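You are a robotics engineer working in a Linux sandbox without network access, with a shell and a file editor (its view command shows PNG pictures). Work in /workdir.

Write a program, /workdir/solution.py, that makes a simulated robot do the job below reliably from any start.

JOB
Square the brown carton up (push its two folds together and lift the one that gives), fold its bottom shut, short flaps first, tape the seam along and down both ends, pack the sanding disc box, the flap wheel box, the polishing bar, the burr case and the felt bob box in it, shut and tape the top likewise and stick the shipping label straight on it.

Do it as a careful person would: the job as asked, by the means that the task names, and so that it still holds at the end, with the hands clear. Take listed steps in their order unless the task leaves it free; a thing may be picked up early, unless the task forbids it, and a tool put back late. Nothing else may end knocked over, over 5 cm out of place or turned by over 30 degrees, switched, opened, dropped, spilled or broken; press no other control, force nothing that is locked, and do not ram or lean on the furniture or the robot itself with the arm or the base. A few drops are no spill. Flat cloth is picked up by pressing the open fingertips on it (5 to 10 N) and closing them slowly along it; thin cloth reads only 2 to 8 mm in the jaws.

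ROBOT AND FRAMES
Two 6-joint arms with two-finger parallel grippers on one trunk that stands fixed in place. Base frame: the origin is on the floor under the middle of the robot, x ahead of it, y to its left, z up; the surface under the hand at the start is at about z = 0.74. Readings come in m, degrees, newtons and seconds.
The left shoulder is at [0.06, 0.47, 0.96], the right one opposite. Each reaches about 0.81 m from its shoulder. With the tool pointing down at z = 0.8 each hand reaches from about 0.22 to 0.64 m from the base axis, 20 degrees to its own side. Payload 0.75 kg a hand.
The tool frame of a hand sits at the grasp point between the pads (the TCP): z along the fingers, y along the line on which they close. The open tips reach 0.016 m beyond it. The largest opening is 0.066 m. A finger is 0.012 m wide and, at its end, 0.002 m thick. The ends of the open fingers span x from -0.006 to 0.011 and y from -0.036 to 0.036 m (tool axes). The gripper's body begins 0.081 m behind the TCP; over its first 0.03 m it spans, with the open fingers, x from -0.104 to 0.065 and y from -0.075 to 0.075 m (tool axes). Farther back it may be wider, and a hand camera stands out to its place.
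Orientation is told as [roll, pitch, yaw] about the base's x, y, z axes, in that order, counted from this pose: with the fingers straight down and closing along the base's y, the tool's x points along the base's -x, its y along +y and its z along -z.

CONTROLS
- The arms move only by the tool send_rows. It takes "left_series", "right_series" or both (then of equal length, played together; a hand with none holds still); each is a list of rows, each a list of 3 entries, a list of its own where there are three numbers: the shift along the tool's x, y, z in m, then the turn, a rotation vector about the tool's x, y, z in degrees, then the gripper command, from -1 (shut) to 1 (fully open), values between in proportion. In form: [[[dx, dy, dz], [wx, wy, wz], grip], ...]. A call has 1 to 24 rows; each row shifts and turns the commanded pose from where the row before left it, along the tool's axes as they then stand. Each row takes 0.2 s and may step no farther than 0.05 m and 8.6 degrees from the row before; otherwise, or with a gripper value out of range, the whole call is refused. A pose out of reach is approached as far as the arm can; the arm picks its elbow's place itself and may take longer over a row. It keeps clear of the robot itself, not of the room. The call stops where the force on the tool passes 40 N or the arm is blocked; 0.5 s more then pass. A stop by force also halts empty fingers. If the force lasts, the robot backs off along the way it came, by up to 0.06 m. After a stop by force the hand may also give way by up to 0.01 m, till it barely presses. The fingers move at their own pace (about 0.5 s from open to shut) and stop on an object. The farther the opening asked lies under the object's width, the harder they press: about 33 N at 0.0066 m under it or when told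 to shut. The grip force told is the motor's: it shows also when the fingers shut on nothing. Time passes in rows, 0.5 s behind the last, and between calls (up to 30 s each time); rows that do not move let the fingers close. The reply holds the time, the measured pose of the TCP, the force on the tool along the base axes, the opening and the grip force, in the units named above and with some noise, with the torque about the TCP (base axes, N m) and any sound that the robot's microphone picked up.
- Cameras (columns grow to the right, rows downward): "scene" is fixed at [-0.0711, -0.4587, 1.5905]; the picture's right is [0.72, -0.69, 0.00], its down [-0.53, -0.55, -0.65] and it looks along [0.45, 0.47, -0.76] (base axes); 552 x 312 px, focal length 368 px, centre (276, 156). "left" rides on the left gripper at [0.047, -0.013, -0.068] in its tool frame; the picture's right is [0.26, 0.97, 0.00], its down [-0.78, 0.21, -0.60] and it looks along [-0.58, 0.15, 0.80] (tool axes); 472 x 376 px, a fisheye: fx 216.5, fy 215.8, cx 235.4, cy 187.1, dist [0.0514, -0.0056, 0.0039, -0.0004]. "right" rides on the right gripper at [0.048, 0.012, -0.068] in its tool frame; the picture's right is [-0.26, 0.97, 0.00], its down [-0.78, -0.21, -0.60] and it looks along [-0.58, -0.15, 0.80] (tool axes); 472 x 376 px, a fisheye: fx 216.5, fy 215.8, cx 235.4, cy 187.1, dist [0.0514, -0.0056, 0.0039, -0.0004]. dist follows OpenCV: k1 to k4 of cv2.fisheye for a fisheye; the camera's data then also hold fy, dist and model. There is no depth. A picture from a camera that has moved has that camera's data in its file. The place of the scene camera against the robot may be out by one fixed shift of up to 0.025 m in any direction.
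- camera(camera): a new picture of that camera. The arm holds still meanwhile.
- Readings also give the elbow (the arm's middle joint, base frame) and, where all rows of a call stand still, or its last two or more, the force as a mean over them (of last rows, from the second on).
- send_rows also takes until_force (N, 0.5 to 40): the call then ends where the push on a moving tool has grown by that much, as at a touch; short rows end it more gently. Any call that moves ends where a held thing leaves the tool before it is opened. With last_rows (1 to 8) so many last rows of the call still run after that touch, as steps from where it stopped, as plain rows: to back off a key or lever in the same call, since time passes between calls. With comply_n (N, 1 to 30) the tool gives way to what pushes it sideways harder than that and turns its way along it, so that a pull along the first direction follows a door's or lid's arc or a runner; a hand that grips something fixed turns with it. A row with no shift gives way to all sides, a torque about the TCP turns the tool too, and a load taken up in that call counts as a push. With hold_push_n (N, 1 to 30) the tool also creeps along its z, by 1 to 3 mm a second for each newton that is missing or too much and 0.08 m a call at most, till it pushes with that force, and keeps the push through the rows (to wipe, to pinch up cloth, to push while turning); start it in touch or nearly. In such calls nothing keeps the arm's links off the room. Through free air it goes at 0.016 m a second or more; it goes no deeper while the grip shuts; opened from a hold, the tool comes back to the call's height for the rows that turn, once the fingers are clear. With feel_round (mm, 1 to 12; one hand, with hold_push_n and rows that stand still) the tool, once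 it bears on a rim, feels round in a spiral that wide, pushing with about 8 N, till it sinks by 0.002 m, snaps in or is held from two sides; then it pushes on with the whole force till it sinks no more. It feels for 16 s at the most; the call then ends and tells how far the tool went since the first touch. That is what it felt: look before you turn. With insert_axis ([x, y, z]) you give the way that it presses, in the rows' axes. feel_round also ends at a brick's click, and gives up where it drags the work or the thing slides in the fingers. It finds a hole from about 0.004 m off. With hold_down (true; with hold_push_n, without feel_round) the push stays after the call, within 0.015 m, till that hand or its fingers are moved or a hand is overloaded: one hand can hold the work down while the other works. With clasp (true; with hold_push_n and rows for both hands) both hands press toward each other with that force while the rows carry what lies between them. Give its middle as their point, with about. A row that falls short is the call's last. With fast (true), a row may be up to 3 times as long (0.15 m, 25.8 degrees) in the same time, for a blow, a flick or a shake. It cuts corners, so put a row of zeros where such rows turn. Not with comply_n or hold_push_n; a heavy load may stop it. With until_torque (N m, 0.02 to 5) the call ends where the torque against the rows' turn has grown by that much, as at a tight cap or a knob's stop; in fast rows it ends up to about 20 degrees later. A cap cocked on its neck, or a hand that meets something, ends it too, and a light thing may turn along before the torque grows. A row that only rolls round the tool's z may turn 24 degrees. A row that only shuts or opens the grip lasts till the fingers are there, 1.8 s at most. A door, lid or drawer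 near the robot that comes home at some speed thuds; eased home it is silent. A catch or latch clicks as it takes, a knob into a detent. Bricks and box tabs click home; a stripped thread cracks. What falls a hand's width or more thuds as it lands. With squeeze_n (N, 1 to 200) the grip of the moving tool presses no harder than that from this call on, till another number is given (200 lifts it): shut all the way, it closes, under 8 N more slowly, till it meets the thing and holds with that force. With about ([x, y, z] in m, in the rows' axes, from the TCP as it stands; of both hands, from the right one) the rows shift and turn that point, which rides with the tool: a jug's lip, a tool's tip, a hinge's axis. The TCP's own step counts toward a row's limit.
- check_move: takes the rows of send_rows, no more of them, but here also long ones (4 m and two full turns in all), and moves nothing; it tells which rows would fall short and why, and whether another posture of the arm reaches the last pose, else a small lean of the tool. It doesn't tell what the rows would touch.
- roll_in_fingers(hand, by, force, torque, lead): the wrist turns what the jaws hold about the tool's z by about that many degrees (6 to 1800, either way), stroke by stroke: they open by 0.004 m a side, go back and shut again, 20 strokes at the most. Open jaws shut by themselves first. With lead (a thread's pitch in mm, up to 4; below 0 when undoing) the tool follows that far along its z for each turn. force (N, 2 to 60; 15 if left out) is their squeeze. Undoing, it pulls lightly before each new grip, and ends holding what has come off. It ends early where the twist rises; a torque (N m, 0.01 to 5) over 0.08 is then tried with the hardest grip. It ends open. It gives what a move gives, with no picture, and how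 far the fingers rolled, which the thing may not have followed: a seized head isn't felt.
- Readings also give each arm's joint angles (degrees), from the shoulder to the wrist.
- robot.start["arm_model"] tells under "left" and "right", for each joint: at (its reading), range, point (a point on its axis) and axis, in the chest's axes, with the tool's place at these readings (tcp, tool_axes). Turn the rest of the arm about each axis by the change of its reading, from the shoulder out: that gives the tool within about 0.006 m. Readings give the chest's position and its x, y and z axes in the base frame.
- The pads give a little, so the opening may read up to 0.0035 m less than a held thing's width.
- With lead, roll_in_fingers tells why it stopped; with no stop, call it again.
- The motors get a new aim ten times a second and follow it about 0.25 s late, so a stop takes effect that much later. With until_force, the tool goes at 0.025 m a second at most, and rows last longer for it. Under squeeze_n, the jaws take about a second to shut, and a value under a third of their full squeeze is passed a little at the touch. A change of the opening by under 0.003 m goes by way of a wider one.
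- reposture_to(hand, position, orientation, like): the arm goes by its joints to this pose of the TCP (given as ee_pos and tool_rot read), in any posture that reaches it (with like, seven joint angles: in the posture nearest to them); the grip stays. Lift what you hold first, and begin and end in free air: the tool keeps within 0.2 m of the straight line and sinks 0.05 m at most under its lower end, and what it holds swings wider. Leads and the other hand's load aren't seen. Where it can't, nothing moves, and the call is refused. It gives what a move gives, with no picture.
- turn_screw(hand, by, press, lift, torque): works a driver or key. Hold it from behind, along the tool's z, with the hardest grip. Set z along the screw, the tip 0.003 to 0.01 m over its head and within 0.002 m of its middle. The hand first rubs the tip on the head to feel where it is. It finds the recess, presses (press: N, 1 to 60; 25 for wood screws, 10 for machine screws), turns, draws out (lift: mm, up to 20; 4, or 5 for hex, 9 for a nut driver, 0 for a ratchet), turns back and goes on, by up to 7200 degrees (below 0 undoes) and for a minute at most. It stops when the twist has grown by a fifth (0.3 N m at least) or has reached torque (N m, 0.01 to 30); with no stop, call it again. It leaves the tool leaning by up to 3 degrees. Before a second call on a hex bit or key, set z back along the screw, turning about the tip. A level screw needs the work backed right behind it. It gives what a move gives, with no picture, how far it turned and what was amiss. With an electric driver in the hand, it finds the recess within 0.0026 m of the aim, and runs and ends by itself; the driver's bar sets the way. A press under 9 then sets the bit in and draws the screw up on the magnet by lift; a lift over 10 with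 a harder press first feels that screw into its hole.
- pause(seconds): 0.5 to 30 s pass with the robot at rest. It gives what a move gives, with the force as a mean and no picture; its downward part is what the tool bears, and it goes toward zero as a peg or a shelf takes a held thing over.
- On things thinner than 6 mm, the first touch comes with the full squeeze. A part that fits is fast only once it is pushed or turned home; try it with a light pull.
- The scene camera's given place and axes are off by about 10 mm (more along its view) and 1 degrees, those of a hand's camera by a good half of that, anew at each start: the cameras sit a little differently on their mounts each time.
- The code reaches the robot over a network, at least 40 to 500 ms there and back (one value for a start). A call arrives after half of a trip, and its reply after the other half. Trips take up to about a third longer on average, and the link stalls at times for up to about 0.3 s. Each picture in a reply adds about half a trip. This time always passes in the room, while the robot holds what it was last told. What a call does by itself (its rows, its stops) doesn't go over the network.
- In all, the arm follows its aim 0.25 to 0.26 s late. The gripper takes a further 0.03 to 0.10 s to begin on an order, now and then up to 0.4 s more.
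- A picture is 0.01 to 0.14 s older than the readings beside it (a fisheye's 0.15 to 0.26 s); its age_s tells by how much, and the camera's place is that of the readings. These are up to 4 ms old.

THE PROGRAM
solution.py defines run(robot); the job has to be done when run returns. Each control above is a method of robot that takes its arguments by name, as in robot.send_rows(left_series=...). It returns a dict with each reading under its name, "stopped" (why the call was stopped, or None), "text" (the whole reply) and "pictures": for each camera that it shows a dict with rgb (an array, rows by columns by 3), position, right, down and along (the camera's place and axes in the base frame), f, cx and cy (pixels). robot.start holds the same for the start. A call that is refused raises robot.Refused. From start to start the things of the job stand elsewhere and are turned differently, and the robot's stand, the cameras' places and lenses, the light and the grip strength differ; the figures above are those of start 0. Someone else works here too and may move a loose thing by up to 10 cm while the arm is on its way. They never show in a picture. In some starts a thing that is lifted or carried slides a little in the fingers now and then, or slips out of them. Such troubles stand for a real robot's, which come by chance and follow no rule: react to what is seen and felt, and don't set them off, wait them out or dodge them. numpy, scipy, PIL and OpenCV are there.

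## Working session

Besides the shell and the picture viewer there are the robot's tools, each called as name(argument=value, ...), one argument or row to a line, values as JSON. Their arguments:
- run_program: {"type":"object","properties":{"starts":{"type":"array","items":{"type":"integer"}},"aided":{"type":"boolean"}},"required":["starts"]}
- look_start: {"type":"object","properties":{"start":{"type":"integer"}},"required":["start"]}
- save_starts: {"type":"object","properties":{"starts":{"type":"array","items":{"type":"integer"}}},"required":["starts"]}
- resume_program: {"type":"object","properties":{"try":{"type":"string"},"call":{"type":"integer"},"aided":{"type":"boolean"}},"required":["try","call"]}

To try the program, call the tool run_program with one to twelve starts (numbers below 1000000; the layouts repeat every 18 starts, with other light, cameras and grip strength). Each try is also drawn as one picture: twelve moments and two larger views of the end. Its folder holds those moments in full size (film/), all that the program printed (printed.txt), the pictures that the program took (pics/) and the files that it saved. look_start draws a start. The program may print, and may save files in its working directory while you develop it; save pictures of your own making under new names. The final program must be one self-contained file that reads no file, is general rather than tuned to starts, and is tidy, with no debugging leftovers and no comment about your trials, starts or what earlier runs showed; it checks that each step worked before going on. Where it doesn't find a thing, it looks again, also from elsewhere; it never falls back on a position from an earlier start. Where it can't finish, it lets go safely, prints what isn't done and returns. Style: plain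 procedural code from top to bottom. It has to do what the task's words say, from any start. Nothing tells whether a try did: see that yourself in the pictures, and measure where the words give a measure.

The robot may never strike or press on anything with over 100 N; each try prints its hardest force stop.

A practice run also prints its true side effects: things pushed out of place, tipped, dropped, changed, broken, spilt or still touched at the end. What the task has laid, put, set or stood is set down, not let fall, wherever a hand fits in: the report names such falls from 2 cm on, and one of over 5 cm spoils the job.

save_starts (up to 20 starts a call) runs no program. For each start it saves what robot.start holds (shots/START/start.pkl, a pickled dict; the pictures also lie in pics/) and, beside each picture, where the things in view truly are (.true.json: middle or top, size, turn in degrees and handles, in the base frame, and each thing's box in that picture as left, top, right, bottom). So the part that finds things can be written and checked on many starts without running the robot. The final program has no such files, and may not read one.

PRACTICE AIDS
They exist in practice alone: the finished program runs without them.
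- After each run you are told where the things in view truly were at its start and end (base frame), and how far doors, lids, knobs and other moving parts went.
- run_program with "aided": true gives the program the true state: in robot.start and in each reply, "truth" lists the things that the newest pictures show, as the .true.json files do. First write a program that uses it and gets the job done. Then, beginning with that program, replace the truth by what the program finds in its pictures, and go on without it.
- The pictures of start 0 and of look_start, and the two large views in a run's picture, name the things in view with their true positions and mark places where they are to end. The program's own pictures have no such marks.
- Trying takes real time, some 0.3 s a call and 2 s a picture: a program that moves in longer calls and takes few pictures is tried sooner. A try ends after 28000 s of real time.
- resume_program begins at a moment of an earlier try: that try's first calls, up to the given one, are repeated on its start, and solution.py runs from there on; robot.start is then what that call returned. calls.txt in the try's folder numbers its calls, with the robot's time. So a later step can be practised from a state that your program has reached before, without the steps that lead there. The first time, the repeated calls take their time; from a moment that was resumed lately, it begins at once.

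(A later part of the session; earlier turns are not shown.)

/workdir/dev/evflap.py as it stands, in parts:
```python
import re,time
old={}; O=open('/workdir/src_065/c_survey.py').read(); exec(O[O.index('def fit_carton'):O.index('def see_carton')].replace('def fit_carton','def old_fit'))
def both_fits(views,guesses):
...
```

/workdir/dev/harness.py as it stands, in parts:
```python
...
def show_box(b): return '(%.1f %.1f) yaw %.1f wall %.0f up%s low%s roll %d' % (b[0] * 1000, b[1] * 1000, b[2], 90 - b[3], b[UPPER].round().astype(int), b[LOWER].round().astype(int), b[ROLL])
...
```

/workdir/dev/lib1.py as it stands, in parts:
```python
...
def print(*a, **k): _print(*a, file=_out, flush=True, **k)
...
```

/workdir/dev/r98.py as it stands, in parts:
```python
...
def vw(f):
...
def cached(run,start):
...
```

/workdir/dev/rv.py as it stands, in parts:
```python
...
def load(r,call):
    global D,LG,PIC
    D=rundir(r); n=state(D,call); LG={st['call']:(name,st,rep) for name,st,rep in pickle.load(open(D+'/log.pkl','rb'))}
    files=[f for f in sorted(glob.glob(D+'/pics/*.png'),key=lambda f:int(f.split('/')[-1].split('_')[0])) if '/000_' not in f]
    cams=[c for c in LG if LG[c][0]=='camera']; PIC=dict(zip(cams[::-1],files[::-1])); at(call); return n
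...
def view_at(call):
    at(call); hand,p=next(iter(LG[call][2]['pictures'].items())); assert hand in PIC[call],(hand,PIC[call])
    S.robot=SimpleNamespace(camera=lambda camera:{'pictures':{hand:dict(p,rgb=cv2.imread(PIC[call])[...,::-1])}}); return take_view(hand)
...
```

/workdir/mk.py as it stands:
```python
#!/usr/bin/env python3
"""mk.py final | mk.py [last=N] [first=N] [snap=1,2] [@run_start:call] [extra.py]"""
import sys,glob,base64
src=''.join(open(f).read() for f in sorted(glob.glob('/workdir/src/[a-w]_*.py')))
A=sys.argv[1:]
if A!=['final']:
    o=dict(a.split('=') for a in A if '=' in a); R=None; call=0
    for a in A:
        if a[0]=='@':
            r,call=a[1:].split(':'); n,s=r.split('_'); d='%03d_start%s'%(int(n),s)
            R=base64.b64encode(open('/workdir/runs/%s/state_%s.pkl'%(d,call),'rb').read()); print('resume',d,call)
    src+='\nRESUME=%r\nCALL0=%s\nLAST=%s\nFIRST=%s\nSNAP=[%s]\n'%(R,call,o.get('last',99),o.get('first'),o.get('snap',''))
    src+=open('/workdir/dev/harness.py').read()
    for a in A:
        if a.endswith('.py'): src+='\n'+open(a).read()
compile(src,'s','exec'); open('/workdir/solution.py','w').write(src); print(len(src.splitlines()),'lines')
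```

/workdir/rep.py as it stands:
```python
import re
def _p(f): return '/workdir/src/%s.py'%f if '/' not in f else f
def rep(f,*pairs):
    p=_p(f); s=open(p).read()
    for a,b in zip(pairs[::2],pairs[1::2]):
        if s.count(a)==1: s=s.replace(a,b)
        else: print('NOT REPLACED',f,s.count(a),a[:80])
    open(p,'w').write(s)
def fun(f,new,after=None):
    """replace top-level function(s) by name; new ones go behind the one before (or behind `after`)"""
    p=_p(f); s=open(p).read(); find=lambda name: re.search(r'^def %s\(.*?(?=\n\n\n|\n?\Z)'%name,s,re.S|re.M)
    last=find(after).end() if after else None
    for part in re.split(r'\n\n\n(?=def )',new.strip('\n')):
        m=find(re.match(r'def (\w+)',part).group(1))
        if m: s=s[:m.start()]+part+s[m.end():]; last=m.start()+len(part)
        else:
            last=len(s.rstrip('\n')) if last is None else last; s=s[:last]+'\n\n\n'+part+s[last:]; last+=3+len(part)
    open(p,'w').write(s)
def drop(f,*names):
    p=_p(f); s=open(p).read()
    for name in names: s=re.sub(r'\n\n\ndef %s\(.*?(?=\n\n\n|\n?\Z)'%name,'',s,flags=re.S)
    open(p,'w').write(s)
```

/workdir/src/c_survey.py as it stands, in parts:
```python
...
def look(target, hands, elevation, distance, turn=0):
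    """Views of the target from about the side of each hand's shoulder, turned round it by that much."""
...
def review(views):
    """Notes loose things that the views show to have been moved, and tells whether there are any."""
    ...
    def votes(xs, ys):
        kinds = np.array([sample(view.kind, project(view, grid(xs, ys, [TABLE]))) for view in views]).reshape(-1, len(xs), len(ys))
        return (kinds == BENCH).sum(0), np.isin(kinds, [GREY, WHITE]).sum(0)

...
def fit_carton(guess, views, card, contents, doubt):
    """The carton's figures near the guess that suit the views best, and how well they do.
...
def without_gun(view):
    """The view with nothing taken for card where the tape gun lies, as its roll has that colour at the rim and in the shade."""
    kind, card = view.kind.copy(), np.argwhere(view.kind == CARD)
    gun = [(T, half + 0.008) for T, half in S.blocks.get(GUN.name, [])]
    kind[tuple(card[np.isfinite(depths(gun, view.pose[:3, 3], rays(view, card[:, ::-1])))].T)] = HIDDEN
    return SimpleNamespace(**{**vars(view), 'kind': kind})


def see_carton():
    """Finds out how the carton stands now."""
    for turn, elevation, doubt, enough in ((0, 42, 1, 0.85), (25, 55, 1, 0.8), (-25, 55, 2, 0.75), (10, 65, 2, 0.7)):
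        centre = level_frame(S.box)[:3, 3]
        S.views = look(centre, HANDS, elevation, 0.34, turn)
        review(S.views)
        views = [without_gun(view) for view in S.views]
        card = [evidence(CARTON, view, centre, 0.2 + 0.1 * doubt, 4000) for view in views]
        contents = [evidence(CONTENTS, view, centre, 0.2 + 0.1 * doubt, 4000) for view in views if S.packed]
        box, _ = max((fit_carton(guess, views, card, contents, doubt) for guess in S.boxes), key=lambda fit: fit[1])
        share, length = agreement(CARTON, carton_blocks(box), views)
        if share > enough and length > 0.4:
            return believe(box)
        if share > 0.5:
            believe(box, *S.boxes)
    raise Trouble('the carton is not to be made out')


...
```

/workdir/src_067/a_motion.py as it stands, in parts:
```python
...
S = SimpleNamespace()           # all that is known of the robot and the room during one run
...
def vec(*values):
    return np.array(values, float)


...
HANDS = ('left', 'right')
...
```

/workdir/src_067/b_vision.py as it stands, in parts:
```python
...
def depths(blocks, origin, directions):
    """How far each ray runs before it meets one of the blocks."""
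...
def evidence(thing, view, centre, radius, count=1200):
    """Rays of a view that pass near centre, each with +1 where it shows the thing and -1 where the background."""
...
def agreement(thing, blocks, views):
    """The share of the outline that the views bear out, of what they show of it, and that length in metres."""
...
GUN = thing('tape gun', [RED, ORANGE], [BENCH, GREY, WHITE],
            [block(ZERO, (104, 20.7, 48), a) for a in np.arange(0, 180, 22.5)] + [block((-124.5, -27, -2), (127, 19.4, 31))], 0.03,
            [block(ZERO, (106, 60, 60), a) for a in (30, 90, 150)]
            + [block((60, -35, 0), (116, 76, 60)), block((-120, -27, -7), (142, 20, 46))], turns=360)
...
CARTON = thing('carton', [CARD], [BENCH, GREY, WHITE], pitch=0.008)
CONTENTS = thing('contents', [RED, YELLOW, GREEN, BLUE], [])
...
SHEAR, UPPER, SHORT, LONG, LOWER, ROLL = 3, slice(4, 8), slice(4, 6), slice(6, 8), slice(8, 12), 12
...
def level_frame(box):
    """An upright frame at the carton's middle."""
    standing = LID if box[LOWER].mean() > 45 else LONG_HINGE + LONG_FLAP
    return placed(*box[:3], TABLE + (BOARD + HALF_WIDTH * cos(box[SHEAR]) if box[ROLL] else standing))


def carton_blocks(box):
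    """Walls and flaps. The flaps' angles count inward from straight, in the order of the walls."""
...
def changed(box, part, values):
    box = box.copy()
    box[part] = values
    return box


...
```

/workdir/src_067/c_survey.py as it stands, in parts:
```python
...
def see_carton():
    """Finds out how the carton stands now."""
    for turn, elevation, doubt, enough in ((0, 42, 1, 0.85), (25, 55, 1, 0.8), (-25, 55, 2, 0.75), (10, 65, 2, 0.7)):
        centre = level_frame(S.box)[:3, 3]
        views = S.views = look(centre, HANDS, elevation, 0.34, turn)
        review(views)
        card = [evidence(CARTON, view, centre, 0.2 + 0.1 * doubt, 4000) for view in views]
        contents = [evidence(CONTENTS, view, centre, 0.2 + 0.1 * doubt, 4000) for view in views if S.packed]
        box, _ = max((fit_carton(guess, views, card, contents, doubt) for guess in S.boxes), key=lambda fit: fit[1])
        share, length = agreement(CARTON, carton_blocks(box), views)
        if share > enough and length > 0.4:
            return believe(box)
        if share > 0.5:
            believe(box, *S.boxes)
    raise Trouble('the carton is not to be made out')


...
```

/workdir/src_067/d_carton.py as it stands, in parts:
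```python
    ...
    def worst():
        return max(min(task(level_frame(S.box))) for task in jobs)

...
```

```bash
cd /workdir && ./mk.py final && cat > dev/evgun.py <<'EOF'
import re
def ev(runs):
  for d in runs:
    L=open(d+'/out.txt').read().split('\n'); step=0; worst=np.zeros(4); flap=0; low=[1,1,9,9]; n_=0
    n,s=re.findall(r'(\d+)_start(\d+)',d)[0]
    for i,l in enumerate(L):
        if ' STEP ' in l: step=int(l.split()[3])
        if ' SEEN' in l and step>=1 and step!=8:
            call=int(l.split()[0]); load(n+'_'+s,call); V=[view_at(call-1),view_at(call)]; g=S.box+np.r_[.01,-.01,3,np.zeros(10)]; R=[]
            for views in (V,[without_gun(v) for v in V]):
                c=level_frame(g)[:3,3]; card=[evidence(CARTON,v,c,.3,4000) for v in views]; con=[evidence(CONTENTS,v,c,.3,4000) for v in views if S.packed]
                b=fit_carton(g,views,card,con,1)[0]; R.append((b,*agreement(CARTON,carton_blocks(b),views)))
            e=np.abs(R[0][0]-R[1][0]); worst=np.maximum(worst,e[:4]*[1000,1000,1,1]); n_+=1
            low=np.minimum(low,[R[0][1],R[1][1],R[0][2],R[1][2]])
            if e[:2].max()>.0015 or e[2:4].max()>1.5 or e[UPPER].max()>12: print('  ',s,step,call,show_box(R[0][0])[:52],'->',show_box(R[1][0])[:52],'|',L[i+1].split('TRUE')[-1])
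    print(s,n_,'max diff',worst.round(1),'least agreement/length old,new',np.round(low,2),flush=True)
EOF
(timeout 560 python dev/rv.py dev/evgun.py "ev(sorted(glob.glob('/workdir/runs/064_*/'))[:6])" > /tmp/e1.txt 2>&1 &  timeout 560 python dev/rv.py dev/evgun.py "ev(sorted(glob.glob('/workdir/runs/064_*/'))[6:])" > /tmp/e2.txt 2>&1; wait); cat /tmp/e1.txt /tmp/e2.txt
```

```text
2051 lines
   84 11 465 (407.9 -4.6) yaw -31.4 wall 92 up[90 92 56 57] low[9 -> (407.9 -5.0) yaw -31.2 wall 91 up[90 92 93 59] low[9 |  (412.5 -2.5 790) yaw -30.2 tilt 90 wall 89.7 b[89? 89 90? 90] t[87 87 52 52]
84 17 max diff [1.  0.8 0.6 1.3] least agreement/length old,new [0.8  0.85 1.21 1.09]
85 16 max diff [0.4 0.4 0.3 0.3] least agreement/length old,new [0.8  0.8  1.23 1.17]
86 14 max diff [1.1 0.9 0.3 1.1] least agreement/length old,new [0.8  0.83 1.19 1.15]
87 18 max diff [1.  0.8 0.5 0.6] least agreement/length old,new [0.82 0.83 1.2  1.14]
88 17 max diff [0.5 0.8 0.3 0.4] least agreement/length old,new [0.82 0.83 1.1  1.02]
   89 5 191 (347.0 -69.2) yaw -34.5 wall 92 up[91 90 54 53] low[ -> (343.7 -67.2) yaw -34.5 wall 95 up[90 90 54 54] low[ |  (348.0 -73.5 864) yaw -34.0 tilt 90 wall 89.6 b[87 87 52 52] t[0? 0 0 0]
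   89 7 267 (343.1 2.6) yaw -89.5 wall 89 up[  4  11 -44 -38] lo -> (343.6 0.6) yaw -89.2 wall 90 up[  6  10 -44 -38] lo |  (346.0 0.5 790) yaw -90.0 tilt 90 wall 89.7 b[89 89 90? 90?] t[0 0 -40 -44]
89 18 max diff [3.2 2.  0.3 3. ] least agreement/length old,new [0.84 0.86 0.97 0.9 ]
90 16 max diff [0.8 0.3 0.3 0.7] least agreement/length old,new [0.93 0.92 1.15 1.06]
91 16 max diff [0.3 0.5 0.2 0.5] least agreement/length old,new [0.83 0.83 1.1  1.09]
92 15 max diff [0.4 0.3 0.4 0.2] least agreement/length old,new [0.86 0.87 1.18 1.02]
93 15 max diff [0.6 0.7 0.2 0.5] least agreement/length old,new [0.83 0.83 1.24 1.25]
   95 10 403 (421.7 90.6) yaw -76.3 wall 90 up[82 90 94 45] low[9 -> (421.7 90.6) yaw -76.3 wall 90 up[82 90 93 66] low[9 |  (420.5 90.0 790) yaw -76.7 tilt 90 wall 89.8 b[89? 89 90? 90?] t[87 87 53 52]
95 16 max diff [0.6 0.4 0.2 0.3] least agreement/length old,new [0.88 0.87 1.11 1.05]
```

```bash
cd /workdir && python - <<'EOF'
from rep import *
rep('c_survey','''        S.views = look(centre, HANDS, elevation, 0.34, turn)
        review(S.views)
        views = [without_gun(view) for view in S.views]
        card = [evidence(CARTON, view, centre, 0.2 + 0.1 * doubt, 4000) for view in views]
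''','''        views = S.views = look(centre, HANDS, elevation, 0.34, turn)
        review(views)
        card = [without_gun(*evidence(CARTON, view, centre, 0.2 + 0.1 * doubt, 4000)) for view in views]
''')
fun('c_survey','''
def without_gun(origin, directions, votes):
    """Drops the votes for card where the tape gun lies, as its roll has that colour at the rim and in the shade."""
    gun = [(T, half + 0.008) for T, half in S.blocks.get(GUN.name, [])]
    keep = (votes < 0) | np.isinf(depths(gun, origin, directions))
    return origin, directions[keep], votes[keep]
''')
EOF
cat > /tmp/t.py <<'EOF'
exec(open('/workdir/dev/r98.py').read())
for run,start,cs,guess,alt in ((67,116,(545,548,567,570,609,612,651,654),vec(0.4165,-0.0745,-35,0,90,90,90,90,90,90,90,90,0),(LONG,55)),
                               (67,116,(506,509),vec(0.4165,-0.0745,-35,0,90,90,90,90,90,90,90,90,0),(LONG,55)),
                               (65,98,(420,423,436,452,468),vec(0.469,-0.018,-86,0,81,81,-39,-39,90,90,90,90,0),(SHORT,5))):
  C=cached(run,start)
  for a in cs:
    views=[vw(C[c]) for c in (a,a+1)]; centre=level_frame(guess)[:3,3]
    card=[without_gun(*evidence(CARTON,v,centre,.3,4000)) for v in views]; con=[evidence(CONTENTS,v,centre,.3,4000) for v in views]
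    box,sc=max((fit_carton(g,views,card,con,1) for g in (guess,changed(guess,*alt))),key=lambda t:t[1]); print(start,a,show_box(box),np.round(agreement(CARTON,carton_blocks(box),views),2))
EOF
python - <<'EOF'
s=open('/workdir/dev/evgun.py').read()
s=s.replace("for views in (V,[without_gun(v) for v in V]):","for views,f in ((V,lambda *a:a),(V,without_gun)):").replace("card=[evidence(CARTON,v,c,.3,4000) for","card=[f(*evidence(CARTON,v,c,.3,4000)) for").replace("step>=1 and step!=8","step in (1,5,10,11)")
open('/workdir/dev/evgun.py','w').write(s)
EOF
( (python /tmp/t.py; timeout 260 python dev/rv.py dev/evgun.py "ev(sorted(glob.glob('/workdir/runs/064_*/'))[:5])") > /tmp/e1.txt 2>&1 &  timeout 360 python dev/rv.py dev/evgun.py "ev(sorted(glob.glob('/workdir/runs/064_*/'))[5:])" > /tmp/e2.txt 2>&1; wait); cat /tmp/e1.txt /tmp/e2.txt
```

```text
116 545 (411.3 -68.6) yaw -37.0 wall 92 up[90 90 93 86] low[90 90 90 90] roll 0 [0.81 1.02]
116 548 (411.8 -68.7) yaw -36.2 wall 90 up[90 90 94 90] low[90 90 90 90] roll 0 [0.89 1.42]
116 567 (411.2 -68.8) yaw -36.9 wall 91 up[90 90 93 87] low[90 90 90 90] roll 0 [0.78 1.07]
116 570 (411.2 -68.5) yaw -36.5 wall 90 up[90 90 93 91] low[90 90 90 90] roll 0 [0.93 1.49]
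116 609 (412.3 -70.7) yaw -36.6 wall 91 up[90 90 93 86] low[90 90 90 90] roll 0 [0.82 1.11]
116 612 (412.9 -70.4) yaw -36.1 wall 90 up[90 90 94 88] low[90 90 90 90] roll 0 [0.89 1.43]
116 651 (413.3 -72.6) yaw -36.5 wall 91 up[90 90 93 85] low[90 90 90 90] roll 0 [0.79 1.06]
116 654 (413.8 -72.1) yaw -36.0 wall 90 up[90 90 94 90] low[90 90 90 90] roll 0 [0.96 1.53]
116 506 (411.1 -68.8) yaw -36.9 wall 92 up[90 90 56 58] low[90 90 90 90] roll 0 [0.84 1.07]
116 509 (411.4 -68.5) yaw -36.1 wall 90 up[90 90 55 66] low[90 90 90 90] roll 0 [0.83 1.51]
26 matches
(np.float64(1463.2524541990715), array([0, 0, 0, 0, 0, 1, 1, 1, 1, 1, 1, 1, 1, 1, 1, 0, 1, 1, 0, 0, 1, 1, 1, 1, 1, 1]))
98 420 (463.0 -19.6) yaw -86.3 wall 91 up[  0   7 -43 -40] low[90 90 90 90] roll 0 [0.83 1.29]
98 423 (462.4 -18.4) yaw -86.3 wall 90 up[ -1   1 -41 -40] low[90 90 90 90] roll 0 [0.85 1.47]
98 436 (462.8 -19.3) yaw -86.5 wall 91 up[ 84  81 -42 -40] low[90 90 90 90] roll 0 [0.87 1.26]
98 452 (462.6 -19.6) yaw -86.2 wall 90 up[ 81  81 -42 -40] low[90 90 90 90] roll 0 [0.86 1.34]
98 468 (461.6 -19.7) yaw -86.5 wall 90 up[ 84  81 -42 -40] low[90 90 90 90] roll 0 [0.88 1.4 ]
   84 11 465 (407.9 -4.6) yaw -31.4 wall 92 up[90 92 56 57] low[9 -> (407.8 -5.0) yaw -31.1 wall 91 up[90 92 93 57] low[9 |  (412.5 -2.5 790) yaw -30.2 tilt 90 wall 89.7 b[89? 89 90? 90] t[87 87 52 52]
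84 10 max diff [1.  0.7 0.4 1.1] least agreement/length old,new [0.8  0.84 1.21 1.2 ]
85 8 max diff [0.5 0.2 0.1 0.4] least agreement/length old,new [0.8 0.8 1.3 1.3]
86 7 max diff [0.9 0.6 0.2 0.9] least agreement/length old,new [0.8  0.82 1.3  1.3 ]
87 11 max diff [0.7 0.4 0.1 0.7] least agreement/length old,new [0.82 0.82 1.33 1.35]
88 10 max diff [0.7 0.4 0.1 0.6] least agreement/length old,new [0.82 0.83 1.31 1.31]
89 11 max diff [0.4 0.3 0.  0.4] least agreement/length old,new [0.84 0.86 1.26 1.26]
90 9 max diff [0.2 0.1 0.1 0.2] least agreement/length old,new [0.93 0.93 1.34 1.34]
91 8 max diff [0.1 0.1 0.  0.3] least agreement/length old,new [0.85 0.87 1.1  1.1 ]
92 8 max diff [0.1 0.1 0.  0.1] least agreement/length old,new [0.86 0.87 1.38 1.38]
93 8 max diff [0.2 0.  0.1 0.1] least agreement/length old,new [0.83 0.83 1.24 1.28]
   95 10 403 (421.7 90.6) yaw -76.3 wall 90 up[82 90 94 45] low[9 -> (421.7 90.6) yaw -76.4 wall 90 up[82 90 93 66] low[9 |  (420.5 90.0 790) yaw -76.7 tilt 90 wall 89.8 b[89? 89 90? 90?] t[87 87 53 52]
95 9 max diff [0.3 0.2 0.1 0.3] least agreement/length old,new [0.88 0.88 1.44 1.41]
97 10 max diff [0.3 0.2 0.  0.3] least agreement/length old,new [0.78 0.78 1.22 1.22]
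```

```bash
cd /workdir && ./mk.py final && diff solution_067.py solution.py; python -c "import ast;ast.parse(open('solution.py').read())"; wc solution.py
```

```text
2049 lines
1185a1186,1192
> def without_gun(origin, directions, votes):
>     """Drops the votes for card where the tape gun lies, as its roll has that colour at the rim and in the shade."""
>     gun = [(T, half + 0.008) for T, half in S.blocks.get(GUN.name, [])]
>     keep = (votes < 0) | np.isinf(depths(gun, origin, directions))
>     return origin, directions[keep], votes[keep]
> 
> 
1192c1199
<         card = [evidence(CARTON, view, centre, 0.2 + 0.1 * doubt, 4000) for view in views]
---
>         card = [without_gun(*evidence(CARTON, view, centre, 0.2 + 0.1 * doubt, 4000)) for view in views]
1862c1869,1871
<     shift_carton(*packing_jobs())
---
>     room, *reaches = (min(task(level_frame(S.box))) for task in packing_jobs())
>     if not S.packed or room > 3 or max(reaches) > 2 * UNFIT:
>         shift_carton(*packing_jobs())
 2049 12429 95925 solution.py
```

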